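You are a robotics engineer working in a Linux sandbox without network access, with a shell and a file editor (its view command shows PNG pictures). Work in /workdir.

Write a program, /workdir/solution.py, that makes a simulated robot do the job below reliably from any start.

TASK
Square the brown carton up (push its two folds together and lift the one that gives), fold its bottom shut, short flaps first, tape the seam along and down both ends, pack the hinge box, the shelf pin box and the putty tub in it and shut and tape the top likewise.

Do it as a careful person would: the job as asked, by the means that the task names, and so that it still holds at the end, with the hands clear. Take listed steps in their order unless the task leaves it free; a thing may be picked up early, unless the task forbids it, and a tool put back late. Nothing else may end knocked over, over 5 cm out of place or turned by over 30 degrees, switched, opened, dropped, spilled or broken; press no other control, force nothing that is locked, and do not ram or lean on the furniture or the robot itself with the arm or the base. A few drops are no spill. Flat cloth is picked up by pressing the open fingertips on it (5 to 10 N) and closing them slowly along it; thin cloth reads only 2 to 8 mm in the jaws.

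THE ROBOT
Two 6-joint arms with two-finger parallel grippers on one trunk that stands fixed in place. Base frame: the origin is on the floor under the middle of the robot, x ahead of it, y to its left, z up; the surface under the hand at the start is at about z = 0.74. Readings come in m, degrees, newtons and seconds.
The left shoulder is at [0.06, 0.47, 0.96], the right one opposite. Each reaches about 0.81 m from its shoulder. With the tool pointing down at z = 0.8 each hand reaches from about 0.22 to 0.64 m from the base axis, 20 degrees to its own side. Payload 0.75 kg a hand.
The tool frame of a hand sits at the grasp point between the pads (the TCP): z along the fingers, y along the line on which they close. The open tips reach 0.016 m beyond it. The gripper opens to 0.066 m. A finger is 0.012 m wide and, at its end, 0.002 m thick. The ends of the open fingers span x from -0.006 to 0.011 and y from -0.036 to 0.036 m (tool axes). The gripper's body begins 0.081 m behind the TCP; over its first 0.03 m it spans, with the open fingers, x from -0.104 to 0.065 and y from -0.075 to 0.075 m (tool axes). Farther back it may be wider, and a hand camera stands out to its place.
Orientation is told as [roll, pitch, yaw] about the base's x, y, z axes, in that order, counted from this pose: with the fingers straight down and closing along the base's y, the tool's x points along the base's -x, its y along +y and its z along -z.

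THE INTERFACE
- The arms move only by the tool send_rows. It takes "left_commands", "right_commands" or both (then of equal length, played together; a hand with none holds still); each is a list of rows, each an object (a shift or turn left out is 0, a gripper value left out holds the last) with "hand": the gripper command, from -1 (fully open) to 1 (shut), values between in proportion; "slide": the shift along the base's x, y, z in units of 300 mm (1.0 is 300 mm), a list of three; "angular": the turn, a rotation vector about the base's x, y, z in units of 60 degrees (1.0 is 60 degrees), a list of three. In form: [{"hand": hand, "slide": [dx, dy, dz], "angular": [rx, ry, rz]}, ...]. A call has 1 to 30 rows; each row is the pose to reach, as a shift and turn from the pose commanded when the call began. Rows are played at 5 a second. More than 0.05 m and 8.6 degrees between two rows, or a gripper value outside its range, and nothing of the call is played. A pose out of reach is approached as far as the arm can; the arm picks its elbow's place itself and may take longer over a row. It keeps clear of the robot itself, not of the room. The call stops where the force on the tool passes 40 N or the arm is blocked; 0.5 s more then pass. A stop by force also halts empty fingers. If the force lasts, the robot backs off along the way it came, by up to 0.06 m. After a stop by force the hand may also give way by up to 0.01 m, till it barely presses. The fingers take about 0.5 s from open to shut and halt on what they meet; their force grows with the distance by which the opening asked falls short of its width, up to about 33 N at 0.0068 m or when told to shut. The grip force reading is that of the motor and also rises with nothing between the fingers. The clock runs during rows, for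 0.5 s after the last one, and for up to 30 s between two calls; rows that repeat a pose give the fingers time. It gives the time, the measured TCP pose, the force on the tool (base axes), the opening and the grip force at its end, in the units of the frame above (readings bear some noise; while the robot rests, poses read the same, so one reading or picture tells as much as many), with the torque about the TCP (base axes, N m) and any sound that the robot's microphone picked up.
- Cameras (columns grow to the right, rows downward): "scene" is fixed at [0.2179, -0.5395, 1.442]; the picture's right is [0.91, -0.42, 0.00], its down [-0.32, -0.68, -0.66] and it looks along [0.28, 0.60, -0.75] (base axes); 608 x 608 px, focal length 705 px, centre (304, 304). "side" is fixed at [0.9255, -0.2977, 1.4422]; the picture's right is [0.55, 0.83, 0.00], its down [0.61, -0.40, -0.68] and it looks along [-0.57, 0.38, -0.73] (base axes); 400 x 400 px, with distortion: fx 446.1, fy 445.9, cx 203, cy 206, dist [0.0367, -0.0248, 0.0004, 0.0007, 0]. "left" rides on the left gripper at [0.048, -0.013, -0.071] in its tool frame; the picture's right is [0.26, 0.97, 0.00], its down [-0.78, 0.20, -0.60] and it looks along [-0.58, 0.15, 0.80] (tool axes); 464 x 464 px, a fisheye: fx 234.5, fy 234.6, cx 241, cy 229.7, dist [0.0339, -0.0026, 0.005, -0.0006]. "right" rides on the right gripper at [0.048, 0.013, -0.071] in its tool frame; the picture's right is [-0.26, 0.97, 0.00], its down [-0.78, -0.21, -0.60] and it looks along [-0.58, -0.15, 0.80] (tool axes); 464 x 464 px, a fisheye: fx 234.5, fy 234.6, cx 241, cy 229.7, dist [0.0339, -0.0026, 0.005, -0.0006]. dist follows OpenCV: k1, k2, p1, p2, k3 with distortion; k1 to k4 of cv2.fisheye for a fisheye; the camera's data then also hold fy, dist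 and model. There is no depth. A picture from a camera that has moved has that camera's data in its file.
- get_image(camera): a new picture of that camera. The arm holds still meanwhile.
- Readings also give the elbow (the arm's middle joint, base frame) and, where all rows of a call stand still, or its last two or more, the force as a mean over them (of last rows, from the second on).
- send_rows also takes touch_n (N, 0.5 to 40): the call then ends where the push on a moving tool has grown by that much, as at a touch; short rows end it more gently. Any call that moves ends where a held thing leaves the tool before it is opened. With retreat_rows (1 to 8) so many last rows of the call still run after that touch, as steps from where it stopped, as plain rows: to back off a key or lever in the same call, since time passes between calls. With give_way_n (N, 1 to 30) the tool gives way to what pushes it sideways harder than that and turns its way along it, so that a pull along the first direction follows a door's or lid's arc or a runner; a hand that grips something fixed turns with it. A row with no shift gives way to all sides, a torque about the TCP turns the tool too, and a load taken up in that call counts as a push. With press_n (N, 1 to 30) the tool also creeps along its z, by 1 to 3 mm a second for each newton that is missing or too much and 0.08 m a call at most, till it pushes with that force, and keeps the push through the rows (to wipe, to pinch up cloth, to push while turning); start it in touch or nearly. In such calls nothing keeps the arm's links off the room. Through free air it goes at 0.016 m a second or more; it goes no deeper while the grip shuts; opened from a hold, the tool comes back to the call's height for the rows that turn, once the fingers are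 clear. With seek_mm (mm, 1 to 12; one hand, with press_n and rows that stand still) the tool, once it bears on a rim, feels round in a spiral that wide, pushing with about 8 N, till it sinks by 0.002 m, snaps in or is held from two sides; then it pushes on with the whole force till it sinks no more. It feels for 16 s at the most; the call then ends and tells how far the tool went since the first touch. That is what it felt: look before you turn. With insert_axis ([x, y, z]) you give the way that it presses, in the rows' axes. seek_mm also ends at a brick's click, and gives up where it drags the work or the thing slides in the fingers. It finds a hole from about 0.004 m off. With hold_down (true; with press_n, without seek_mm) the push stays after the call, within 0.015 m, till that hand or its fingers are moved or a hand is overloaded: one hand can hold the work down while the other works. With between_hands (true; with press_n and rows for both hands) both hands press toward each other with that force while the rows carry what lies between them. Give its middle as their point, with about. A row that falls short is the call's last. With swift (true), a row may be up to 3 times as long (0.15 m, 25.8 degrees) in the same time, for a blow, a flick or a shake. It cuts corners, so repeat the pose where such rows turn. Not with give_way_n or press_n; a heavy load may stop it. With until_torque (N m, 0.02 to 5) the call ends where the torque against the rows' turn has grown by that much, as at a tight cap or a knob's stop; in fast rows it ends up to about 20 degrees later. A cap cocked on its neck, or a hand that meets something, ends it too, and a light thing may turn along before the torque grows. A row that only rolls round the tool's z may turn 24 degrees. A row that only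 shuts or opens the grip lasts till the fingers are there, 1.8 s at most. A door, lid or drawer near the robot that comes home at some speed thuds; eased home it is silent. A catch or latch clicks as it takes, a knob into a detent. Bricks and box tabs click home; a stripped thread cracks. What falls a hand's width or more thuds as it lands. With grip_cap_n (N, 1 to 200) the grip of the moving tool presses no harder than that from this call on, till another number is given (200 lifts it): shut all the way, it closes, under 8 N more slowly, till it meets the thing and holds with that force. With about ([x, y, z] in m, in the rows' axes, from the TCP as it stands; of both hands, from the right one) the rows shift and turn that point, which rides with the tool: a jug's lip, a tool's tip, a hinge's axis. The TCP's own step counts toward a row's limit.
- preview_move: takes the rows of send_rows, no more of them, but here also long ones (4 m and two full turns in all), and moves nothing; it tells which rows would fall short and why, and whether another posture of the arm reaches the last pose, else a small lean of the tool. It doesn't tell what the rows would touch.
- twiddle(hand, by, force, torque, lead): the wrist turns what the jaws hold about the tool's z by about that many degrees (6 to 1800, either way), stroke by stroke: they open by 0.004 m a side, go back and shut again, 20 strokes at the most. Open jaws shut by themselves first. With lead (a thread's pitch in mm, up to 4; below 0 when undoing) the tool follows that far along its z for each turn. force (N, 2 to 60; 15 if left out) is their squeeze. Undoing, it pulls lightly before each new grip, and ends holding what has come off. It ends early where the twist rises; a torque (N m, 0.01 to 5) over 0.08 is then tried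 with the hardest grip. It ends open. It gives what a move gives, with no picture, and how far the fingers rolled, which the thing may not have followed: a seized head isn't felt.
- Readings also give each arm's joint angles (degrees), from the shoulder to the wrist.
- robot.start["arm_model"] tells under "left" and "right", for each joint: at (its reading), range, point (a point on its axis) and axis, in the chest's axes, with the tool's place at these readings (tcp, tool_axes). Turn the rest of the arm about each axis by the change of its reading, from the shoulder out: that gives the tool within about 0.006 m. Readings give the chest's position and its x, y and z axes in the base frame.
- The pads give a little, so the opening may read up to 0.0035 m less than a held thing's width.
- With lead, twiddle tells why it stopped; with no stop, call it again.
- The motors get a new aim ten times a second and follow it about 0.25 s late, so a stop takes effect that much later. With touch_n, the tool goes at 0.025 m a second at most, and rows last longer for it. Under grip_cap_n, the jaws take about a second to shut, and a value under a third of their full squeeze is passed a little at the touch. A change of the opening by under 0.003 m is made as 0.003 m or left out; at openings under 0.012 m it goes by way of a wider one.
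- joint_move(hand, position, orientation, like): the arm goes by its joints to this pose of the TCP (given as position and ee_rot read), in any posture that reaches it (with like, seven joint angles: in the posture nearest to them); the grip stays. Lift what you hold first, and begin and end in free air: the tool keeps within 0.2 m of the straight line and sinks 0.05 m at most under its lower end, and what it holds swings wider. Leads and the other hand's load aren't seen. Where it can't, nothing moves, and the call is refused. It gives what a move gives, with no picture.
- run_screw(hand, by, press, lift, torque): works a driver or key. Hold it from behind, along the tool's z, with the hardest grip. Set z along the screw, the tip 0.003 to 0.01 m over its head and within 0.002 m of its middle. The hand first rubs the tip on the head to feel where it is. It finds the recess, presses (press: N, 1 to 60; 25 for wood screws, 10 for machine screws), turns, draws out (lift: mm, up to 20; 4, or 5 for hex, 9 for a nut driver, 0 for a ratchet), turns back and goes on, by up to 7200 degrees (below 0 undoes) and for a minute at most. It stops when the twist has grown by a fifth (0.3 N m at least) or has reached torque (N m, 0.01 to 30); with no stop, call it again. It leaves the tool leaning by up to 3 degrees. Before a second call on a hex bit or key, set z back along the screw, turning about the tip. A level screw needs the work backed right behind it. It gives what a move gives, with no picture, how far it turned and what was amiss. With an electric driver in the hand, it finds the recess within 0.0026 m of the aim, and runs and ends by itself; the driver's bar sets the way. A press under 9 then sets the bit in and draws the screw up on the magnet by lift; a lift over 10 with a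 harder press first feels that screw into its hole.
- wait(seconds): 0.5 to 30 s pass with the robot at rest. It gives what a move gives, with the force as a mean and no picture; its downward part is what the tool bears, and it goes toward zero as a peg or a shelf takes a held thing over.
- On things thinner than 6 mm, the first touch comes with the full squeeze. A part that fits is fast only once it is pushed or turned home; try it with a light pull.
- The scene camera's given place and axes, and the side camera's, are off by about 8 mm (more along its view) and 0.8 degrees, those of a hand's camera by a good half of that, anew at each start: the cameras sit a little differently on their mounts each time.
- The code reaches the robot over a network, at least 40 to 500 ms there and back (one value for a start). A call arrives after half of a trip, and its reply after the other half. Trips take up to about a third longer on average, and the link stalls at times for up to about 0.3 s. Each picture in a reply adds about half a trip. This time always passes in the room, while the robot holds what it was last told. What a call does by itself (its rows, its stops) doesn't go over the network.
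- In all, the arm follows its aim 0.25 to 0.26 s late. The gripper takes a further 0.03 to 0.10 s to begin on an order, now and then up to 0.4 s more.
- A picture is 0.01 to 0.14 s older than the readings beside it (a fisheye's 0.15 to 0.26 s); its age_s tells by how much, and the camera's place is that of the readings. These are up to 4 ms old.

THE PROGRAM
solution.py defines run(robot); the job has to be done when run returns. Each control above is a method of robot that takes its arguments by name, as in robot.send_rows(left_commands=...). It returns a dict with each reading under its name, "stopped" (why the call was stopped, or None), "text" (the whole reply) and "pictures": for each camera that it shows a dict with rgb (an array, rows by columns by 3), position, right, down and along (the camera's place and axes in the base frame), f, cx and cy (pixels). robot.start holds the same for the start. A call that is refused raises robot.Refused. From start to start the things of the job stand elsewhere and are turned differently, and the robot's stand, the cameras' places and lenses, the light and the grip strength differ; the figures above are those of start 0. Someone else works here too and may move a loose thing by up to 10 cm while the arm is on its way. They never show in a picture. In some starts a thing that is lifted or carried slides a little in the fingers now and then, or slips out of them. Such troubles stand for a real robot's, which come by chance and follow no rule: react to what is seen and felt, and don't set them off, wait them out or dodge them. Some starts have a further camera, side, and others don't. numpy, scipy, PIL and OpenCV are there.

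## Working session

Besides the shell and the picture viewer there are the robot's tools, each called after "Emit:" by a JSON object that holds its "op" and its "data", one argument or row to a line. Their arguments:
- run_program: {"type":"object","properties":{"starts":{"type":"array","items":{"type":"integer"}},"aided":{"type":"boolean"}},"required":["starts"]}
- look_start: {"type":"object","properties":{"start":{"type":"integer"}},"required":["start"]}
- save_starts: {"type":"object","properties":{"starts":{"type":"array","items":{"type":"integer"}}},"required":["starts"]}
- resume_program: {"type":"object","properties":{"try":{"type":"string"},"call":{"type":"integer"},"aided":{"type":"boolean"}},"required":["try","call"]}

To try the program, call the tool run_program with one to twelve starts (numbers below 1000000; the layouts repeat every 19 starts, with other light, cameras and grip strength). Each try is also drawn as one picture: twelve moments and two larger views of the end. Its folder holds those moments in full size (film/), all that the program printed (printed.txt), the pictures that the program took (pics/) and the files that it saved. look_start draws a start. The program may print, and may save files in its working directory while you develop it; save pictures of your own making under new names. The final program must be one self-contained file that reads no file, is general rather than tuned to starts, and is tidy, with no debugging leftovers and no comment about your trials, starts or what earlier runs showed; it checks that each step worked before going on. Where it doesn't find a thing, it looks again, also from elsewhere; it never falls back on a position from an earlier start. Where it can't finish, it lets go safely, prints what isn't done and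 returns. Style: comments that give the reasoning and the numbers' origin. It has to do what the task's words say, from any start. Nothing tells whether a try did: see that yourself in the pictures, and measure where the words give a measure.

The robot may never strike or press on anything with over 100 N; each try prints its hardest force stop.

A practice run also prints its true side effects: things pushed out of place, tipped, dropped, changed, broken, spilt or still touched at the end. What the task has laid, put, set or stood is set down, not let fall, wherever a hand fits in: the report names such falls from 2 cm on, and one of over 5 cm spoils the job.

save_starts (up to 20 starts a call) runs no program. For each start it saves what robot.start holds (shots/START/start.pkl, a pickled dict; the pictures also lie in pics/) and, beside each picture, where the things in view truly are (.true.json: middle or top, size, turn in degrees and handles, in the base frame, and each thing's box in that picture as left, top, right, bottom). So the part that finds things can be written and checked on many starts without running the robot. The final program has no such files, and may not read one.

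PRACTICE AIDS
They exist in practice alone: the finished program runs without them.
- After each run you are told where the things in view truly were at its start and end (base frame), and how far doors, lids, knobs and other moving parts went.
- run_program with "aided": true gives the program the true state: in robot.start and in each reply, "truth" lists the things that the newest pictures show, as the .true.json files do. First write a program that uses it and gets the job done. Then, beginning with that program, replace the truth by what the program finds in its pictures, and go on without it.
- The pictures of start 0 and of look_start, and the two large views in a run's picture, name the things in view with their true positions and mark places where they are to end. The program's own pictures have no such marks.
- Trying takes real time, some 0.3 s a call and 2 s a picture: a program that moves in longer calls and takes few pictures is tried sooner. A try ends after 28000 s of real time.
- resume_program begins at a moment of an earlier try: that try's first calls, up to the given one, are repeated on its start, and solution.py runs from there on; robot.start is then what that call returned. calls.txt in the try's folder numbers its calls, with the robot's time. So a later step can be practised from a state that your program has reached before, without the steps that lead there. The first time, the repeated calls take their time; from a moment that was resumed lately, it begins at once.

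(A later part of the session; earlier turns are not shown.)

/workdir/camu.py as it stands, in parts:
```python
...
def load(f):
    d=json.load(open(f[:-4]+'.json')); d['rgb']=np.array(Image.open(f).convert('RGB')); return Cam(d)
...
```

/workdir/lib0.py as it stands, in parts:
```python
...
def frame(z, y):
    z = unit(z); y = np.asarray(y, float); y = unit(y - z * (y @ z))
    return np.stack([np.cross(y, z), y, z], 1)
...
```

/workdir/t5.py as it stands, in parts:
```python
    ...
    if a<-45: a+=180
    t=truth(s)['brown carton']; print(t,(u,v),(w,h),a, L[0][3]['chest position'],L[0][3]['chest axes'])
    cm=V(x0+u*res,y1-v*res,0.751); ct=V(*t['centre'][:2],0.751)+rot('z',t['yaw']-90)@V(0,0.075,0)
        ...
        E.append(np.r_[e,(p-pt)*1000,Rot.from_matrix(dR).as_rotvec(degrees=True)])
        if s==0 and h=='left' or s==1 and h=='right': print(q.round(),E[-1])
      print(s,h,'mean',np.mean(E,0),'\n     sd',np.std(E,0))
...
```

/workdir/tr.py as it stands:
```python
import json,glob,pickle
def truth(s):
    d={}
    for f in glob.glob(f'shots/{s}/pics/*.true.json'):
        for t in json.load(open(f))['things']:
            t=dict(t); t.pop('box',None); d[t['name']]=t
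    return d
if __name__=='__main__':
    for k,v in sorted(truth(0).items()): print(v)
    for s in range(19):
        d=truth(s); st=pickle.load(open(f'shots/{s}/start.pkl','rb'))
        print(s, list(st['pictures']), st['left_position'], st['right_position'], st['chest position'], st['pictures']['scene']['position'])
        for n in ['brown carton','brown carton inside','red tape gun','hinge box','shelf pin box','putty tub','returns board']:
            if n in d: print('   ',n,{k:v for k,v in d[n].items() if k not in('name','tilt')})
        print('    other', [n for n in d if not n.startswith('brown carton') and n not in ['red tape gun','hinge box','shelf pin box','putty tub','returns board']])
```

View /workdir/v/a.png

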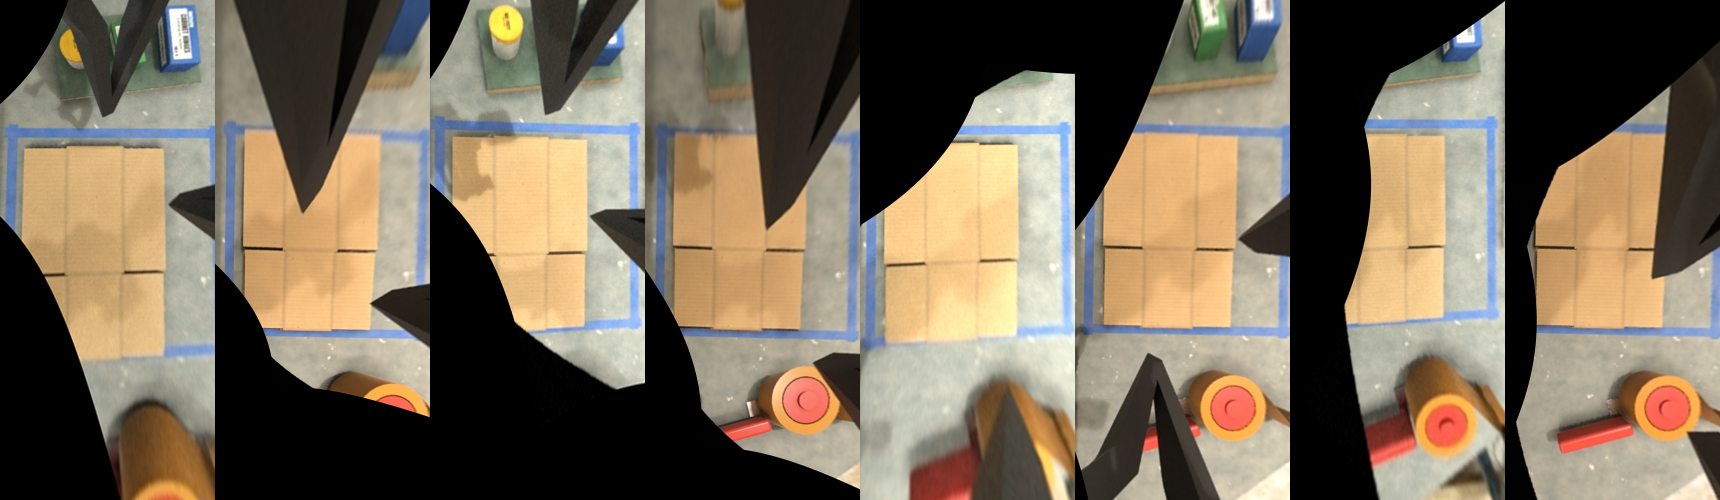

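```bash
cd /workdir && sed -i "s/t=truth(s)\['brown carton'\]; print(t,/t=[t for l in L for t in l[2]['truth'] if t['name']=='brown carton'][0]; print(/; s/if s==0 and h=='left' or s==1 and h=='right'/if s==1/" t5.py && python3 t5.py 2>&1 | grep -v -i warn | tail -42; python3 -c "
import pickle
L=pickle.load(open('runs/011_start0/log.pkl','rb'))
for l in L[:4]: print({k:v for k,v in l[2]['pictures'][l[1]].items() if k!='rgb'}, l[3]['time_s'])
"
```

```text
0 left mean [-0.4  1.7 -1.2  0.5  1.1 -3.1  2.9 -1.1 -5.1  0.4  0.4 -2.5] 
     sd [0.5 0.8 1.6 0.5 1.9 0.7 2.4 3.6 2.3 0.9 0.6 0.3]
0 right mean [ 1.1 -0.1 -0.1 -1.8  0.9  0.8 -4.9  0.2 -0.3 -1.5 -0.2  1.3] 
     sd [0.2 0.3 0.5 0.3 0.3 0.4 1.  2.  0.9 0.2 0.2 0.2]
(227.98660278320312, 313.1187744140625) (262.8652648925781, 380.81591796875) -6.683860778808594 [-0.0, -0.0001, 0.96] [[1.0, 0.0, 0.0], [0.0, 1.0, 0.0], [0.0, 0.0, 1.0]]
[ 20.   6. 117.  53.  43. -57.] [-0.3  2.  -1.7  0.8  1.7 -0.8  4.3 -3.8 -3.4 -0.7  1.1 -1. ]
[39.  9. 96. 18. 71. 10.] [-1.6  1.5 -0.4  1.2  0.7 -2.3  6.1  4.7 -7.  -0.2  1.4 -0.5]
[ 44. -12. 135.  -5.  30.  11.] [-1.2  1.4 -0.6  1.5 -0.1 -1.8  5.   1.5 -5.2  0.3  0.9  0.4]
[ 47.   7. 100.  18.  66.  -7.] [-0.9  1.2 -0.7  0.7  0.9 -1.2  4.2  1.4 -4.6  0.3  1.1 -0.3]
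[ 26.   3. 115.  24.  60.  38.] [-0.9  1.  -0.1  0.5  0.8 -1.3  0.2  3.9 -5.1  0.   1.3 -0.4]
[ 42.  -8. 118.   8.  45.  64.] [-1.5  0.7  0.4  1.7  0.1 -2.5  2.8  5.3 -6.6  0.2  1.1 -0.1]
[ 40.  -2. 128.  14.  26.  48.] [-1.1  1.1  0.1  2.5 -0.  -3.2  2.1  2.9 -6.7  0.1  0.9 -0.2]
[ 38.  14. 104.  25.  44.  27.] [-1.1  1.3 -0.7  1.5  1.3 -2.1  3.3  2.8 -5.7 -0.1  1.4 -0.6]
[ 33.   3. 120.   3.  36. -11.] [-0.1  1.2 -0.8 -0.1  0.6  0.4  2.1 -0.4 -4.4  0.4  0.8  0.4]
[ 32.  18. 111.  50.  50.   7.] [-0.6  1.6 -0.7  1.1  1.3 -1.7  0.8 -0.3 -5.8 -0.6  1.2 -0.9]
[ 43.  -3. 138.   2.  17.  35.] [-1.1  1.5  0.5  3.5 -1.8 -3.9  3.   2.8 -8.4 -0.3  0.4  0.3]
[ 37.  17.  92.   3.  70. -11.] [-1.3  1.9 -1.8  0.9  1.2 -1.7  7.2  2.8 -5.7  0.1  1.5 -0.2]
[36. 17. 87. 14. 74.  6.] [-2.7  2.7 -2.3  2.   2.  -3.9 13.   7.6 -7.6 -0.8  2.3 -1.1]
[ 32.  18. 108.  46.  54. -34.] [-0.4  1.9 -1.7  0.5  1.7 -0.8  3.  -2.3 -4.  -0.4  1.3 -0.9]
1 left mean [-1.1  1.5 -0.8  1.3  0.7 -1.9  4.1  2.1 -5.7 -0.1  1.2 -0.4] 
     sd [0.6 0.5 0.8 0.9 0.9 1.2 3.1 2.9 1.4 0.4 0.4 0.5]
[ 34.   2. 117.   2.  42.  16.] [ 2.  -0.1  0.3 -4.4 -1.2  3.  -0.2  4.2  0.2 -1.8 -2.4  1.3]
[ 29.  -1. 109.  31.  67.  26.] [ 1.4 -0.2  0.6 -3.3 -1.6  1.5 -0.4 -1.8 -6.2 -2.6 -1.9  0.4]
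[ 43.  11. 107.   2.  43.  57.] [ 1.4 -0.   0.2 -3.9 -1.   1.9  0.1  2.8  0.1 -1.5 -2.5  1.4]
[ 53.  -9. 129. -11.  29.  75.] [ 1.5  0.   0.1 -4.2 -0.8  2.4 -0.9  4.4  1.7 -0.7 -2.4  1.8]
[ 42.   3. 116.  28.  38.  10.] [ 1.3  0.1  0.2 -3.3 -1.2  1.3 -1.   1.2 -2.8 -1.5 -2.1  1.3]
[ 33.   1. 110.  25.  52.  35.] [ 1.5 -0.2  0.5 -3.6 -1.5  1.8 -0.7  0.1 -3.8 -2.2 -2.2  0.7]
[ 38.   5. 118.  39.  33. -35.] [ 1.5  0.1  0.3 -3.1 -1.5  1.4 -3.5  2.7 -3.6 -1.7 -1.8  1.4]
[ 32.   6. 111.  43.  43.  25.] [ 1.4 -0.2  0.6 -3.3 -1.6  1.4 -3.5  0.5 -5.3 -2.3 -1.8  0.9]
[51. 13. 85.  3. 83. 83.] [ 1.5 -0.1  0.5 -3.7 -1.2  1.6  2.6  0.4 -1.5 -1.6 -3.4  0.3]
[ 23.   6. 110.  32.  57. -15.] [ 1.7 -0.2  0.5 -3.4 -1.6  1.9 -2.4  0.7 -5.  -2.6 -1.6  0.8]
[ 30.  12. 112.  28.  45.  38.] [ 1.5 -0.2  0.5 -3.7 -1.6  1.9 -2.2  0.1 -3.8 -2.3 -1.9  1.3]
[ 53.   7. 102.  -8.  61.  68.] [ 1.4  0.   0.3 -3.6 -1.   1.6  2.6  2.4  0.8 -1.  -3.   1.1]
[ 24.   2. 124.  51.  55. -37.] [ 1.4  0.   0.3 -2.8 -1.4  1.1 -4.2 -0.7 -7.5 -2.5 -1.1  1.4]
[ 49.   2. 126.  23.  21.  40.] [ 1.3  0.1  0.3 -3.9 -1.3  2.  -2.4  2.6 -1.3 -1.  -2.2  1.7]
1 right mean [ 1.5 -0.1  0.4 -3.6 -1.3  1.8 -1.1  1.4 -2.7 -1.8 -2.2  1.1] 
     sd [0.2 0.1 0.1 0.4 0.2 0.5 2.  1.8 2.7 0.6 0.6 0.4]
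(230.28378295898438, 314.408203125) (265.9460754394531, 384.3546142578125) -1.2275772094726562 [-0.0001, 0.0, 0.96] [[1.0, 0.0, 0.0], [0.0, 1.0, 0.0], [0.0, 0.0, 1.0]]
9 left mean [ 2.2  0.3  1.7 -2.8 -4.3  2.3 -2.4 -7.8 -9.3  0.5 -2.6 -0.4] 
     sd [0.3 0.4 0.6 1.4 0.4 1.6 1.3 2.5 3.4 1.  0.5 0.7]
9 right mean [-0.6  2.  -1.2  0.6 -0.5 -2.3  8.   3.  -6.8 -0.  -0.2  1.2] 
     sd [0.6 0.2 0.6 0.3 0.4 0.7 1.1 3.  2.2 0.3 0.3 0.1]
{'position': array([0.3249, 0.2399, 1.0251]), 'right': array([ 0.2949,  0.9454, -0.139 ]), 'down': array([ 0.5179, -0.0359,  0.8547]), 'along': array([ 0.803 , -0.3241, -0.5002]), 'f': 234.5, 'cx': 241.0, 'cy': 229.7, 'fy': 234.6, 'dist': array([ 0.0339, -0.0026,  0.005 , -0.0006]), 'model': 'fisheye', 'age_s': 0.182} 3.5
{'position': array([ 0.3211, -0.2038,  0.9998]), 'right': array([0.4858, 0.8612, 0.1491]), 'down': array([ 0.5548, -0.4357,  0.7087]), 'along': array([ 0.6755, -0.2616, -0.6895]), 'f': 234.5, 'cx': 241.0, 'cy': 229.7, 'fy': 234.6, 'dist': array([ 0.0339, -0.0026,  0.005 , -0.0006]), 'model': 'fisheye', 'age_s': 0.209} 3.5
{'position': array([0.3068, 0.2909, 0.9655]), 'right': array([ 0.3792,  0.6788, -0.6289]), 'down': array([0.8057, 0.0922, 0.5852]), 'along': array([ 0.4552, -0.7285, -0.5119]), 'f': 234.5, 'cx': 241.0, 'cy': 229.7, 'fy': 234.6, 'dist': array([ 0.0339, -0.0026,  0.005 , -0.0006]), 'model': 'fisheye', 'age_s': 0.212} 12.7
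{'position': array([ 0.2995, -0.2183,  1.0476]), 'right': array([0.1133, 0.7831, 0.6116]), 'down': array([ 0.726 , -0.4855,  0.4871]), 'along': array([ 0.6783,  0.3887, -0.6235]), 'f': 234.5, 'cx': 241.0, 'cy': 229.7, 'fy': 234.6, 'dist': array([ 0.0339, -0.0026,  0.005 , -0.0006]), 'model': 'fisheye', 'age_s': 0.218} 12.7
```

```bash
cd /workdir
python3 -c "
from tr import truth
for k,v in sorted(truth(0).items()):
    if 'carton' in k: print(v)
" | cut -c1-330; python3 - <<'E'
import pickle,numpy as np,cv2
from camu import *
L=pickle.load(open('/workdir/runs/011_start0/log.pkl','rb'))
a=cv2.imread('/workdir/v/a.png')[130:580,:470]
b=np.hstack([L[i][2]['pictures'][L[i][1]]['rgb'] for i in (6,7)])[...,::-1]
cv2.imwrite('/workdir/v/b.png',np.vstack([cv2.resize(a,(928,888)),b]))
E
```

```text
{'name': 'brown carton', 'centre': [0.38, -0.095, 0.742], 'size': [0.22, 0.101, 0.004], 'yaw': 90.0, 'tilt': 0, 'foot_top_z': [0.74, 0.743]}
{'name': 'brown carton back bottom flap', 'centre': [0.469, 0.055, 0.751], 'handles': [[0.499, 0.09, 0.751]], 'moves': 'turns', 'axis': [0.0, 1.0, 0.0], 'pivot': [0.431, 0.055, 0.751], 'now': 0.0, 'shut_open': [90.0, 0.0]}
{'name': 'brown carton back top flap', 'centre': [0.291, 0.055, 0.751], 'handles': [[0.261, 0.055, 0.751]], 'moves': 'turns', 'axis': [0.0, -1.0, 0.0], 'pivot': [0.329, 0.055, 0.751], 'now': 0.0, 'shut_open': [90.0, 0.0]}
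{'name': 'brown carton back wall', 'centre': [0.38, 0.055, 0.751], 'moves': 'turns', 'axis': [1.0, 0.0, 0.0], 'pivot': [0.38, 0.165, 0.749], 'now': 178.0, 'shut_open': [90.0, 0.0]}
{'name': 'brown carton front bottom flap', 'centre': [0.469, -0.095, 0.742], 'handles': [[0.499, -0.131, 0.742]], 'moves': 'turns', 'axis': [0.0, -1.0, 0.0], 'pivot': [0.431, -0.095, 0.742], 'now': 0.0, 'shut_open': [90.0, 0.0]}
{'name': 'brown carton front top flap', 'centre': [0.291, -0.095, 0.742], 'handles': [[0.261, -0.095, 0.742]], 'moves': 'turns', 'axis': [0.0, 1.0, 0.0], 'pivot': [0.329, -0.095, 0.742], 'now': 0.0, 'shut_open': [90.0, 0.0]}
{'name': 'brown carton inside', 'top': [0.425, -0.095, 0.818], 'size': [0.208, 0.138], 'yaw': 90.0}
{'name': 'brown carton left bottom flap', 'centre': [0.465, -0.13, 0.748], 'handles': [[0.495, -0.106, 0.749]], 'moves': 'turns', 'axis': [0.0, 1.0, 0.03], 'pivot': [0.427, -0.13, 0.748], 'now': 0.0, 'shut_open': [90.0, 0.0]}
{'name': 'brown carton left top flap', 'centre': [0.295, -0.13, 0.748], 'handles': [[0.265, -0.13, 0.748]], 'moves': 'turns', 'axis': [0.0, -1.0, -0.03], 'pivot': [0.333, -0.13, 0.748], 'now': 0.0, 'shut_open': [90.0, 0.0]}
{'name': 'brown carton left wall', 'centre': [0.38, -0.13, 0.748], 'moves': 'turns', 'axis': [1.0, 0.0, 0.0], 'pivot': [0.38, -0.055, 0.749], 'now': 2.0, 'shut_open': [90.0, 0.0]}
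{'name': 'brown carton right top flap', 'centre': [0.295, 0.09, 0.744], 'handles': [[0.265, 0.09, 0.744]], 'moves': 'turns', 'axis': [0.0, 1.0, 0.03], 'pivot': [0.333, 0.09, 0.744], 'now': -0.0, 'shut_open': [90.0, 0.0]}
```

View /workdir/v/b.png

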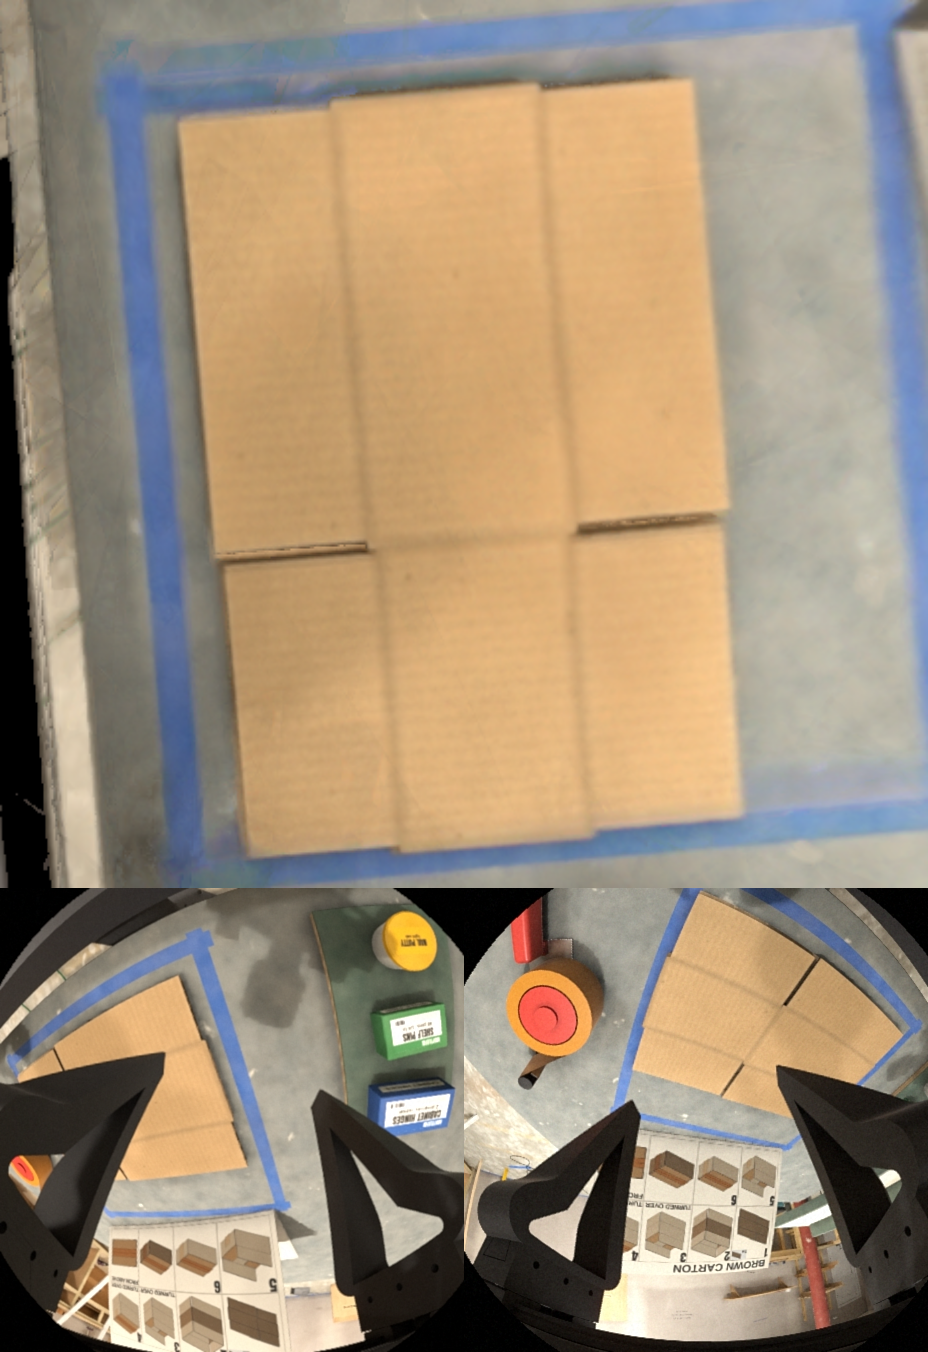

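```bash
mkdir -p /workdir/src && cd /workdir && cat > src/a_geom.py <<'E'
import math

import cv2
import numpy as np
from scipy.optimize import least_squares
from scipy.spatial.transform import Rotation, Slerp

# ---------------------------------------------------------------- geometry
HANDS = ("left", "right")
SIDE = {"left": 1, "right": -1}          # sign of y on each arm's own side
X, Y, Z = np.eye(3)
DOWN = np.diag([-1.0, 1.0, -1.0])        # tool axes at roll = pitch = yaw = 0
TABLE = 0.74
TIP = 0.016                              # the fingertips reach this far beyond the TCP


def vec(*a):
    return np.array(a, float)


def unit(v):
    return np.asarray(v, float) / np.linalg.norm(v, axis=-1, keepdims=True)


def sin(deg):
    return math.sin(math.radians(deg))


def cos(deg):
    return math.cos(math.radians(deg))


def atan2(y, x):
    return math.degrees(math.atan2(y, x))


def acos(c):
    return math.degrees(math.acos(max(-1.0, min(1.0, c))))


def wrap(deg, period=360):
    return (deg + period / 2) % period - period / 2


def turn(rotvec):
    """Rotation matrix of a rotation vector in degrees, as in turn(30 * Z)."""
    return cv2.Rodrigues(np.radians(np.asarray(rotvec, float)))[0]


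def turn_of(R):
    return Rotation.from_matrix(R).as_rotvec(degrees=True)


def axes(z, y):
    """Tool axes with the fingers along z, closing as nearly along y as they can."""
    z = unit(z)
    y = unit(y - z * (z @ y))
    return np.stack([np.cross(y, z), y, z], 1)


# ---------------------------------------------------------------- arm kinematics
# Link lengths and ranges are those of robot.start["arm_model"]; the left arm mirrors the right.
SHOULDER = vec(0.06, -0.47, 0.96)
UPPER_ARM, FOREARM, WRIST_TO_TCP, ELBOW_KINK = 0.3059, 0.300, 0.1997, 11.31
JOINT_MIN = vec(-175, -104, 2, -175, -105, -175)
JOINT_MAX = vec(175, 70, 178, 175, 126, 175)


def mirror(hand, p, R):
    M = np.diag([1.0, -SIDE[hand], 1.0])
    return M @ p, M @ R @ M


def forward(hand, q):
    """TCP position and tool axes at six joint angles."""
    plane = turn(q[0] * Z)
    upper = plane @ turn((q[1] + ELBOW_KINK - 90) * Y)
    fore = plane @ turn((q[1] + q[2] - 90) * Y)
    G = fore @ turn(q[3] * X) @ turn(q[4] * Y) @ turn(q[5] * X)
    p = SHOULDER + UPPER_ARM * upper[:, 0] + FOREARM * fore[:, 0] + WRIST_TO_TCP * G[:, 0]
    return mirror(hand, p, np.stack([-G[:, 2], G[:, 1], G[:, 0]], 1))


def inverse(hand, p, R, near):
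    """Joint angles (elbow up) for a TCP pose; of the two wrist postures the one closer to near."""
    p, R = mirror(hand, p, R)
    d = p - WRIST_TO_TCP * R[:, 2] - SHOULDER
    span, rise = np.linalg.norm(d), atan2(d[2], math.hypot(d[0], d[1]))
    upper = rise + acos((UPPER_ARM**2 + span**2 - FOREARM**2) / (2 * UPPER_ARM * span))
    fore = rise - acos((FOREARM**2 + span**2 - UPPER_ARM**2) / (2 * FOREARM * span))
    arm = [atan2(d[1], d[0]), 90 - upper - ELBOW_KINK, upper + ELBOW_KINK - fore]
    F = turn(arm[0] * Z) @ turn(-fore * Y)
    z = F.T @ R[:, 2]
    roll, bend = atan2(z[1], -z[2]), acos(z[0])
    y = (F @ turn(roll * X) @ turn(bend * Y)).T @ R[:, 1]
    spin = atan2(y[2], y[1])
    both = vec(*arm, roll, bend, spin), vec(*arm, wrap(roll + 180), -bend, wrap(spin + 180))
    return min(both, key=lambda q: np.abs(q - near).sum())


E
cat > src/b_vision.py <<'E'
# ---------------------------------------------------------------- pictures
class View:
    """One picture of a hand's fisheye camera, with the joint readings it was taken at."""

    def __init__(self, hand, data, joints, error):
        self.hand, self.joints = hand, joints
        self.focal, self.centre = vec(data["f"], data["fy"]), vec(data["cx"], data["cy"]) - 0.5
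        self.lens = np.r_[np.asarray(data["dist"], float)[::-1], 1.0]
        u, _, vt = np.linalg.svd(np.stack([data["right"], data["down"], data["along"]], 1))
        p, R = forward(hand, joints)
        self.mount = R.T @ (np.asarray(data["position"]) - p), R.T @ u @ vt
        self.place(error)
        self.rgb = self.balanced(np.asarray(data["rgb"], np.float32))

    def place(self, error):
        """error: six joint offsets, then the mount's turn (degrees) and shift (mm)."""
        p, R = forward(self.hand, self.joints + error[:6])
        self.p = p + R @ (self.mount[0] + error[9:] / 1000)
        self.R = R @ turn(error[6:9]) @ self.mount[1]

    def balanced(self, rgb):
        """Scale the colours so that the grey table reads 1, 1, 1 in any light and camera."""
        spots = np.stack(np.meshgrid(np.arange(0.21, 0.62, 0.01), np.arange(-0.5, 0.5, 0.01), [TABLE]), -1)
        uv = self.pixel(spots.reshape(-1, 3))
        seen = sample(rgb, uv[self.inside(uv)])
        seen = seen[seen.max(1) > 0.4 * np.percentile(rgb.max(2), 90)]
        seen = seen[np.ptp(seen, axis=1) < 0.22 * seen.max(1)]
        return rgb / (np.median(seen, 0) if len(seen) > 30 else np.percentile(rgb, 75)).astype(np.float32)

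    def pixel(self, points):
        c = (points - self.p) @ self.R
        r = np.hypot(c[..., 0], c[..., 1]) + 1e-12
        angle = np.minimum(np.arctan2(r, c[..., 2]), 1.9)
        return c[..., :2] * (angle * np.polyval(self.lens, angle**2) / r)[..., None] * self.focal + self.centre

    def ray(self, uv):
        xy = (uv - self.centre) / self.focal
        r = np.linalg.norm(xy, axis=-1, keepdims=True) + 1e-12
        angle = r
        for _ in range(10):
            angle = r / np.polyval(self.lens, angle**2)
        return np.concatenate([xy * np.sin(angle) / r, np.cos(angle)], -1) @ self.R.T

    def inside(self, uv, margin=3):
        """Within the 464 px picture and the lens's circle of light."""
        lit = np.linalg.norm((uv - self.centre) / self.focal, axis=-1) < 1.1
        return lit & (uv > margin).all(-1) & (uv < 463 - margin).all(-1)


def sample(image, uv):
    """The image's values at pixel places of any shape."""
    flat = uv.reshape(-1, 2).astype(np.float32)
    rows = np.resize(flat, (len(flat) // 1000 + 1, 1000, 2))       # cv2 limits a map's width
    out = cv2.remap(image, rows, None, cv2.INTER_LINEAR)
    return out.reshape(-1, *image.shape[2:])[:len(flat)].reshape(*uv.shape[:-1], *image.shape[2:])


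def warmth(rgb):
    """About 0 on the table, 0.3 on card, over 0.45 on tape; shade changes it little."""
    return (rgb[..., 0] - rgb[..., 2]) / (rgb[..., 0] + rgb[..., 2] + 0.1)


def card_share(rgb):
    """0 to 1: how much of a pixel is brown."""
    return np.clip((warmth(rgb) - 0.04) / 0.2, 0, 1)


# ---------------------------------------------------------------- the flat carton
LONG, SHORT, BOARD = 0.22, 0.15, 0.0035      # walls between their creases; the card's thickness
HALF_HEIGHT, FLAP = 0.051, 0.076             # long walls; the short ones are a card's thickness lower
FLAT_HALF = (LONG + SHORT) / 2


def flat_outline():
    """Points and outward normals on the flat carton's upper rim, about its middle (folds at -y, +y)."""
    slot = SHORT - FLAT_HALF
    rim = []
    for y in np.linspace(-0.175, 0.175, 30):
        if abs(y - slot) > 0.01:
            rim += [(s * (HALF_HEIGHT + FLAP - BOARD * (y < slot)), y, s, 0) for s in (1, -1)]
    for x in np.linspace(-0.115, 0.115, 24):
        if abs(abs(x) - HALF_HEIGHT) > 0.007:
            rim += [(x, s * (FLAT_HALF - 0.003 * (abs(x) > HALF_HEIGHT)), 0, s) for s in (1, -1)]
    rim = np.array(rim)
    # The upper layer gapes by 2 degrees from the right fold to the slot and lies level from there.
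    z = TABLE + 2 * BOARD + sin(2) * np.minimum(rim[:, 1] + FLAT_HALF, SHORT)
    return np.c_[rim[:, :2], z], np.c_[rim[:, 2:], 0 * z]


def rough_flat(views):
    """x, y, yaw of the biggest brown patch on the table, or None if it isn't the carton's size."""
    step = 0.004
    grid = np.stack(np.meshgrid(np.arange(0.17, 0.64, step), np.arange(-0.4, 0.4, step), [TABLE + 0.01]), -1)[:, :, 0]
    votes = 0
    for view in views:
        uv = view.pixel(grid)
        rgb = sample(view.rgb, uv)
        brown = (warmth(rgb) > 0.14) & (warmth(rgb) < 0.42)
        votes = votes + view.inside(uv) * (rgb.max(-1) > 0.55) * (2.0 * brown - 1)
    mask = cv2.morphologyEx(np.uint8(cv2.blur(votes, (5, 5)) > 0), cv2.MORPH_OPEN,
                            cv2.getStructuringElement(cv2.MORPH_ELLIPSE, (35, 35)))
    patches = cv2.findContours(mask, cv2.RETR_EXTERNAL, cv2.CHAIN_APPROX_NONE)[0]
    if not patches:
        return None
    middle, size, yaw = cv2.minAreaRect(max(patches, key=cv2.contourArea))
    if abs(max(size) * step - 2 * FLAT_HALF) > 0.05 or abs(min(size) * step - 2 * (HALF_HEIGHT + FLAP)) > 0.05:
        return None
    return np.r_[grid[0, 0, :2] + step * vec(*middle), wrap(yaw + 90 * (size[0] > size[1]), 180)]


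def outline_marks(view, points, normals, reach):
    """Where, within reach px across each rim point, brown gives way to table: (kept, pixel, normal)."""
    uv = view.pixel(points)
    along = unit(view.pixel(points + 0.001 * np.cross(Z, normals)) - uv)
    out = along[:, ::-1] * (1, -1)
    out *= np.sign(np.sum(out * (view.pixel(points + 0.001 * normals) - uv), 1))[:, None]
    steps = np.arange(-reach - 8, reach + 8.1, 0.5)
    line = uv[:, None] + steps[:, None] * out[:, None]
    rgb = sample(view.rgb, line)
    kernel = np.r_[np.arange(1, 7), 0, -np.arange(6, 0, -1)] / 21
    drop = cv2.filter2D(card_share(rgb), -1, kernel[None])
    best = 16 + np.argmax(drop[:, 16:-16] - 0.2 * np.abs(steps[16:-16]) / reach, 1)
    rows = np.arange(len(uv))
    # Something black beyond the edge is a finger or an arm in front of the carton.
    kept = (drop[rows, best] > 0.45) & (rgb[rows, best + 14].max(1) > 0.55) & view.inside(line[rows, best], 6)
    return kept, line[rows, best][kept], out[kept]


# Expected sizes of the joints' offsets (the tool is "2 to 6 degrees" off) and of the mount's errors.
ERROR_SPREAD = vec(1.5, 1.5, 1.5, 2.5, 2.5, 2.5, 0.4, 0.4, 0.4, 3, 3, 3)


def calibrate(views, flat):
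    """Both arms' errors and the flat carton's x, y, yaw, such that its rim fits in all pictures."""
    points, normals = flat_outline()

    def placed(x):
        errors = {"left": x[3:15], "right": x[15:]}
        for view in views:
            view.place(errors[view.hand])
        R = turn(x[2] * Z)
        return errors, points @ R.T + vec(x[0], x[1], 0) / 1000, normals @ R.T

    def misfit(x):
        rim = placed(x)[1]
        across = [np.sum((view.pixel(rim[kept]) - uv) * out, 1) for view, (kept, uv, out) in zip(views, marks)]
        return np.concatenate(across + [x[3:] / np.tile(ERROR_SPREAD, 2)] * 4)

    x = np.r_[flat * (1000, 1000, 1), np.zeros(24)]
    for reach in (28, 16, 8, 4, 3):
        _, rim, outward = placed(x)
        marks = [outline_marks(view, rim, outward, reach) for view in views]
        fit = least_squares(misfit, x, loss="soft_l1", f_scale=reach / 4, max_nfev=8)
        x = fit.x
    return placed(x)[0], x[:3] / (1000, 1000, 1), np.median(np.abs(fit.fun))


E
cat > dev.py <<'E'
import glob,pickle,sys,time
for f in sorted(glob.glob('/workdir/src/*.py')): exec(compile(open(f).read(),f,'exec'))
np.set_printoptions(precision=2,suppress=True,linewidth=170)
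def rpy2R(rpy): return Rotation.from_euler('xyz', rpy, degrees=True).as_matrix() @ DOWN
def img(v): return np.ascontiguousarray(np.clip(v.rgb*140,0,255).astype(np.uint8)[...,::-1])
def tile(ims,cols,f='/workdir/v/a.png',s=1):
    ims=list(ims)+[ims[0]*0]*(-len(ims)%cols)
    m=np.vstack([np.hstack(ims[i:i+cols]) for i in range(0,len(ims),cols)]); cv2.imwrite(f,cv2.resize(m,None,fx=s,fy=s,interpolation=cv2.INTER_AREA))
E
cat > t6.py <<'E'
from dev import *
for s in (0,1,9):
    L=pickle.load(open(f'runs/011_start{s}/log.pkl','rb'))
    Vs=[View(h,r['pictures'][h],inverse(h,np.array(rd[h+'_position']),rpy2R(rd[h+'_ee_rot']),np.delete(rd[h+'_joint angles'],2)),np.zeros(12)) for _,h,r,rd in L]
    t=[t for l in L for t in l[2]['truth'] if t['name']=='brown carton'][0]
    print('true',(vec(*t['centre'])+turn((t['yaw']-90)*Z)@vec(0,.075,0))*1000,t['yaw'])
    for W in (Vs[:10],Vs[10:20],Vs):
        for v in W: v.place(np.zeros(12))
        t0=time.time(); f=rough_flat(W); e,g,m=calibrate(W,f); print(f*(1000,1000,1),g*(1000,1000,1),m,time.time()-t0); print('  ',e['left'].round(1),e['right'].round(1))
    P,N=flat_outline(); R=turn(g[2]*Z); P=P@R.T+vec(g[0],g[1],0); N=N@R.T; o=[]; ims=[]
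    for v in Vs:
        k,uv,n=outline_marks(v,P,N,12); o.append(f'{np.median(np.abs(np.sum((v.pixel(P[k])-uv)*n,1))):.1f}/{k.sum()}')
        im=img(v)
        for p in v.pixel(P): cv2.circle(im,tuple(int(a) for a in p.round()),1,(0,0,255),-1)
        ims.append(im)
    print(o)
    if s==0: tile(ims[:12],4)
E
python3 t6.py
```

```text
true [380. -20. 742.] 90.0
[390. -14.   0.] [374.93 -17.3   -0.01] 0.032986311206356866 0.6081407070159912
   [ 0.1  0.  -0.2 -0.5  1.8 -1.7 -0.1 -0.   0.  -3.   0.5  1.8] [ 0.6  0.5 -0.6 -0.6  0.8 -0.3  0.3  0.1  0.   5.5 -0.1 -2.7]
[390. -18.   0.] [375.5  -16.96   0.49] 0.03528067132838502 0.6535191535949707
   [ 0.1 -0.1  0.1 -0.1  1.5 -1.6 -0.3 -0.1  0.  -2.4  0.   2.3] [ 0.7 -0.1 -0.3 -1.   1.1 -0.5  0.1  0.3 -0.   0.8  1.  -0.5]
[390. -18.   0.] [375.62 -16.49   0.23] 0.04281567821622941 1.7102181911468506
   [-0.   0.1 -0.1 -0.4  1.7 -1.6 -0.3 -0.2  0.  -2.1 -0.5  1.3] [ 0.7  0.8 -1.  -0.8  1.  -0.3  0.2  0.1 -0.   4.6  0.6 -3.3]
['0.5/44', '0.5/41', '0.5/84', '0.5/92', '0.5/74', '0.0/84', '0.0/67', '0.5/80', '0.5/55', '0.0/88', '0.5/32', '0.5/55', '0.0/74', '0.0/77', '0.5/48', '0.5/72', '0.5/43', '0.5/96', '0.0/84', '0.5/69', '0.0/55', '0.5/91', '0.0/79', '0.5/73', '0.5/67', '0.5/51', '0.5/82', '0.5/69']
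true [380.  30. 742.] 90.0
[380.  32.   0.] [376.77  33.44   0.31] 0.05516065146120179 0.6175570487976074
   [ 0.1 -0.3  0.2 -0.1  1.2  0.6  0.1  0.1 -0.  -4.2  3.5  3. ] [ 1.7  0.3  0.1 -2.9 -1.1  1.1 -0.1 -0.1  0.  -3.5  0.3 -0. ]
[382.  38.   0.] [375.33  31.75   0.35] 0.05519946703438923 0.5962882041931152
   [ 0.2 -0.1  0.1 -0.1  1.3  0.7  0.3  0.1 -0.  -4.2  2.5  2.6] [ 1.6 -0.1  0.3 -3.  -0.8  1.3 -0.2 -0.1  0.  -3.  -0.2  0.8]
[382.  34.   0.] [376.79  31.4    0.03] 0.04149001834407303 1.7051968574523926
   [ 0.2 -0.  -0.2 -0.2  1.4  0.5  0.2  0.1 -0.  -4.3  3.3  3.5] [ 1.5 -0.1  0.3 -3.  -0.9  1.3 -0.2 -0.2  0.  -2.3 -0.1  1.5]
['0.0/66', '0.5/37', '0.2/70', '0.5/85', '0.5/73', '0.5/50', '0.5/78', '0.5/67', '0.5/63', '0.5/82', '0.5/70', '0.0/72', '0.5/61', '0.5/79', '0.5/46', '0.5/72', '0.5/40', '0.0/48', '0.5/72', '0.5/72', '0.5/48', '1.0/47', '0.5/67', '0.0/52', '0.0/67', '0.5/75', '0.0/68', '0.5/68']
true [380.  30. 742.] 90.0
[374.  30.   0.] [380.35  26.71  -1.19] 0.05389950460925739 0.6288578510284424
   [ 2.   0.1  0.1 -2.4 -2.4  1.2  0.  -0.1 -0.  -0.8  0.2  7.4] [-0.6 -0.3  0.4  0.5  0.1 -0.9  0.1  0.1 -0.  -7.8  0.6  6.6]
[376.  30.   0.] [383.19  27.38  -0.9 ] 0.045683654822934266 0.6069257259368896
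   [ 1.8  0.6 -0.4 -2.6 -2.4  1.5  0.1 -0.  -0.  -0.7  0.7  6.3] [-0.8  0.8 -0.6  0.6  0.5 -1.3 -0.  -0.2 -0.  -6.2 -0.5  4.8]
[376.  30.   0.] [381.96  27.58  -0.92] 0.0358642825463208 1.8250296115875244
   [ 1.8  0.4 -0.2 -2.6 -2.4  1.4  0.2  0.  -0.  -0.6  1.   6.8] [-0.7  0.2 -0.   0.5  0.2 -1.2 -0.   0.1 -0.  -7.6 -0.4  6.2]
['0.5/71', '0.2/74', '0.5/59', '0.5/76', '0.5/46', '0.5/78', '0.5/54', '0.5/32', '0.0/91', '0.5/41', '0.0/72', '0.0/73', '0.0/55', '0.5/77', '0.0/79', '0.5/66', '0.5/49', '0.5/42', '0.0/81', '0.5/72', '0.0/72', '0.5/73', '0.0/48', '0.5/44', '0.0/66', '0.5/81', '0.5/66', '0.5/57']
```

View /workdir/v/a.png

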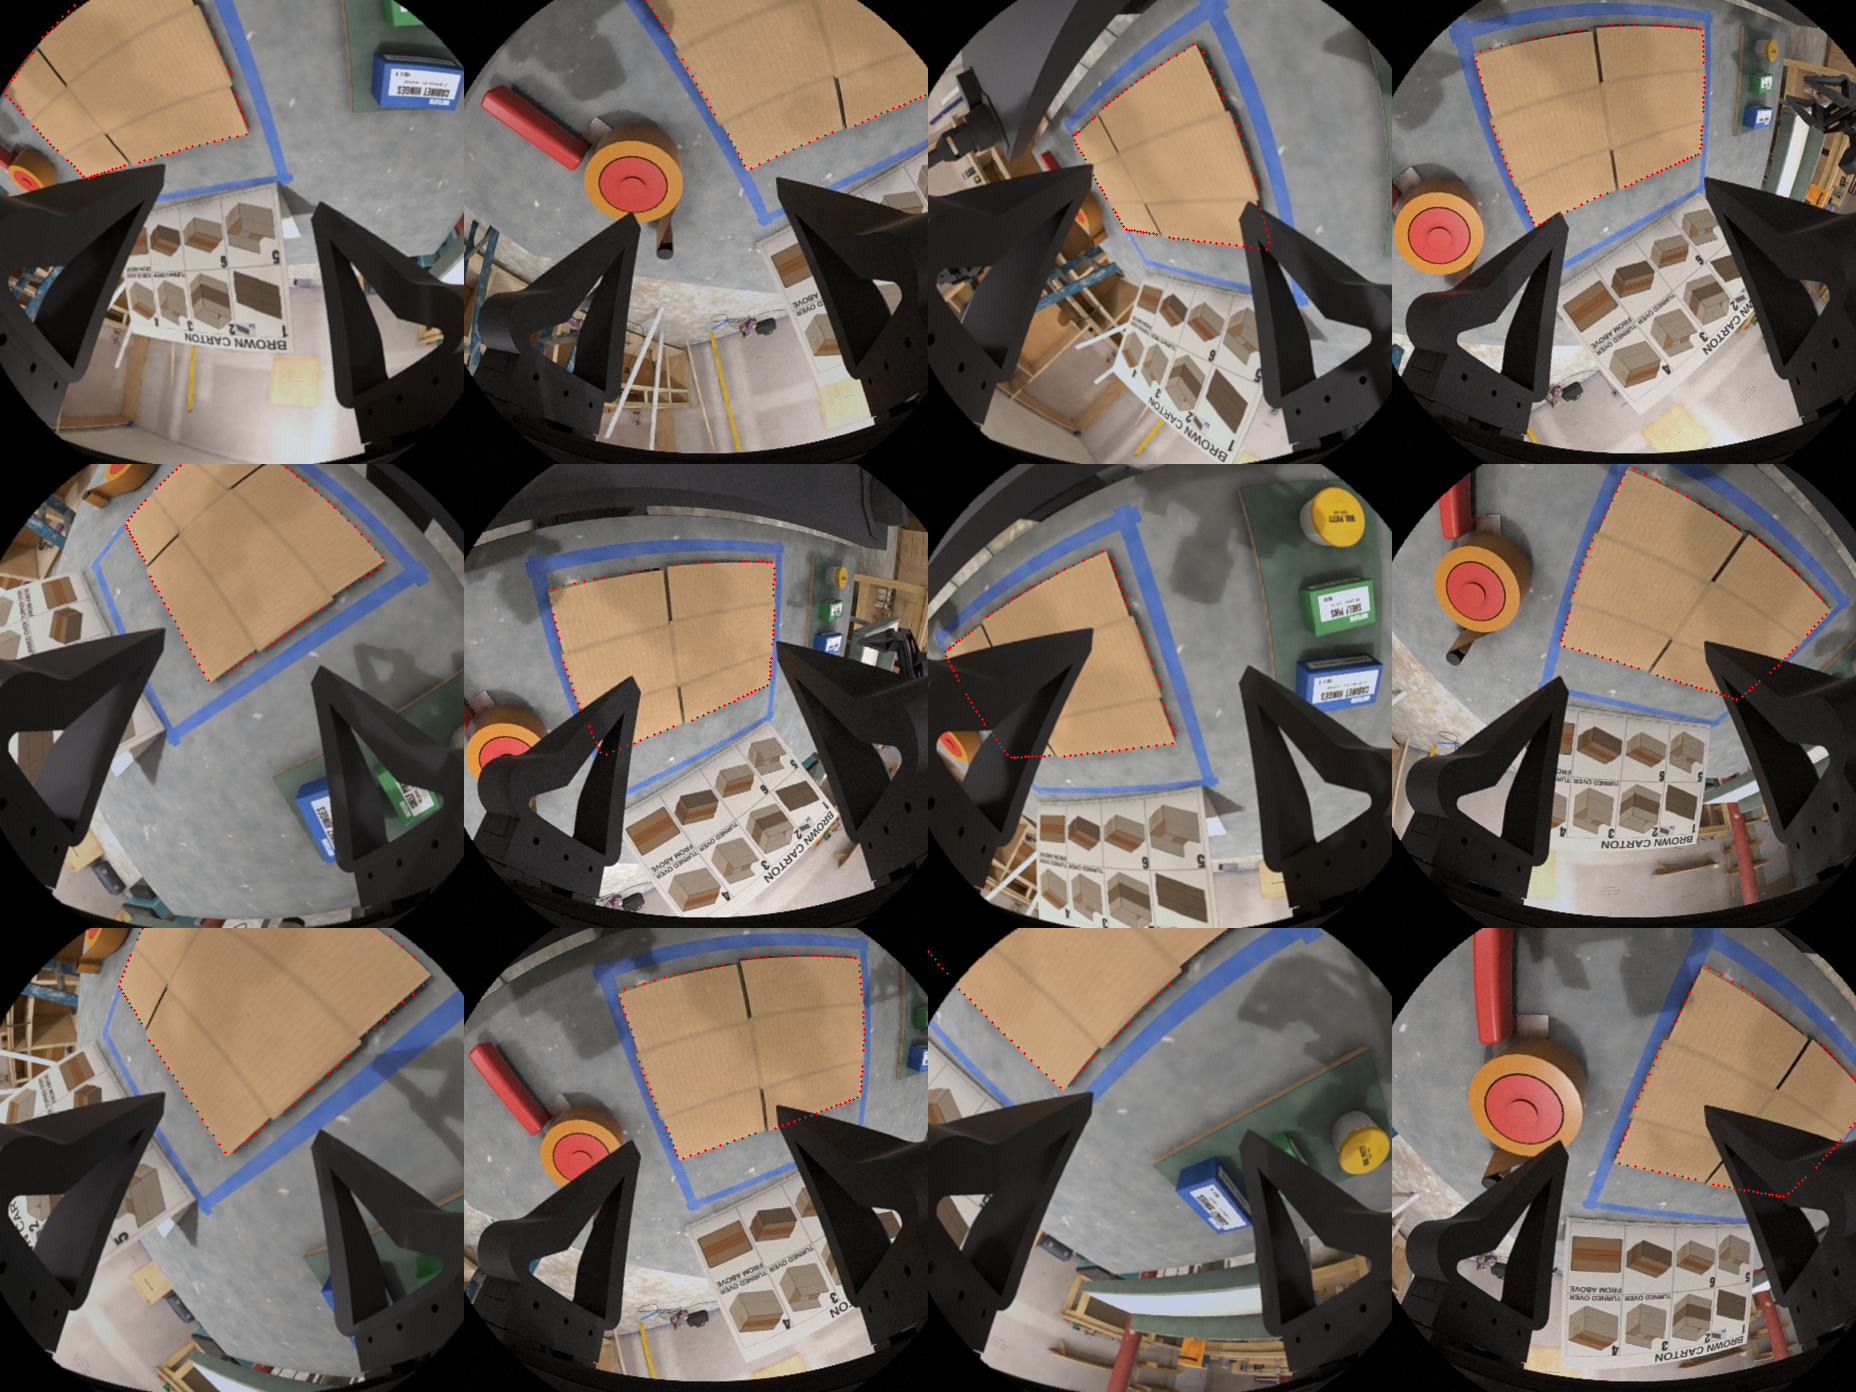

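```bash
cd /workdir
python3 - <<'E'
s=open('/workdir/src/b_vision.py').read()
s=s.replace('''# Expected sizes of the joints''','''def fingertip_marks(views):
    """Both open fingertips of one hand: (points in the tool frame, the pixels that show them)."""
    view = views[0]
    view.place(np.zeros(12))
    p, R = forward(view.hand, view.joints)
    # Only the fingers are black in every picture.
    black = np.max([cv2.blur(v.rgb.max(2), (3, 3)) for v in views], 0) < 0.62
    black = np.argwhere(black)[:, ::-1]
    points, found = FINGERTIPS * (1, SIDE[view.hand], 1), []
    for point in points:
        uv = view.pixel(p + R @ point)
        close = black[np.linalg.norm(black - uv, axis=1) < 45]
        ahead = close @ unit(uv - view.pixel(p + R @ (point - 0.02 * Z)))
        found.append(close[ahead > ahead.max() - 12].mean(0) if len(close) else uv)
    return points, np.array(found)


# Middle of the last 12 px of each open finger's outline in the left hand's tool frame.
FINGERTIPS = np.array([(0.003, -0.034, 0.012), (0.003, 0.034, 0.010)])
# Expected sizes of the joints''')
open('/workdir/src/b_vision.py','w').write(s)
E
cat > t7.py <<'E'
from dev import *
A={h:[] for h in HANDS}; ims=[]
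for s in range(19):
    st=pickle.load(open(f'shots/{s}/start.pkl','rb'))
    for h in HANDS:
        v=View(h,st['pictures'][h],inverse(h,np.array(st[h+'_position']),rpy2R(st[h+'_ee_rot']),np.delete(st[h+'_joint angles'],2)),np.zeros(12))
        P,uv=fingertip_marks([v]); p,R=forward(h,v.joints); d=v.ray(uv)@R; o=v.mount[0]
        Q=o+d*((P[:,1]-o[1])/d[:,1])[:,None]; A[h].append((Q*(1,SIDE[h],1)).ravel()*1000)
        if s<3: print(o*1000,v.focal,v.centre,v.rgb.shape)
        im=img(v)
        for q in uv: cv2.circle(im,tuple(int(a) for a in q),2,(0,0,255),-1)
        ims.append(im[140:270,130:350])
for h in HANDS: print(np.median(A[h],0),np.mean(A[h],0),np.std(A[h],0))
print(np.mean(A['left']+A['right'],0))
tile(ims,8,s=0.8)
E
python3 t7.py
```

```text
[ 49.   -13.02 -71.63] [234.5 234.6] [240.5 229.2] (464, 464, 3)
[ 48.08  12.7  -71.24] [234.5 234.6] [240.5 229.2] (464, 464, 3)
[ 46.75 -13.6  -71.71] [234.5 234.6] [240.5 229.2] (464, 464, 3)
[ 48.08  12.57 -71.86] [234.5 234.6] [240.5 229.2] (464, 464, 3)
[ 49.28 -12.25 -71.45] [234.5 234.6] [240.5 229.2] (464, 464, 3)
[ 48.2   12.97 -71.69] [234.5 234.6] [240.5 229.2] (464, 464, 3)
[  8.96 -34.     7.02   6.57  34.    28.77] [  7.91 -34.    10.82   4.85  34.    31.89] [ 8.89  0.   20.42 10.9   0.   16.46]
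[ 10.58 -34.     5.98  16.25  34.    10.5 ] [  9.88 -34.     6.68  13.43  34.    12.94] [ 7.48  0.   10.59  6.82  0.    8.34]
[  8.89 -34.     8.75   9.14  34.    22.41]
```

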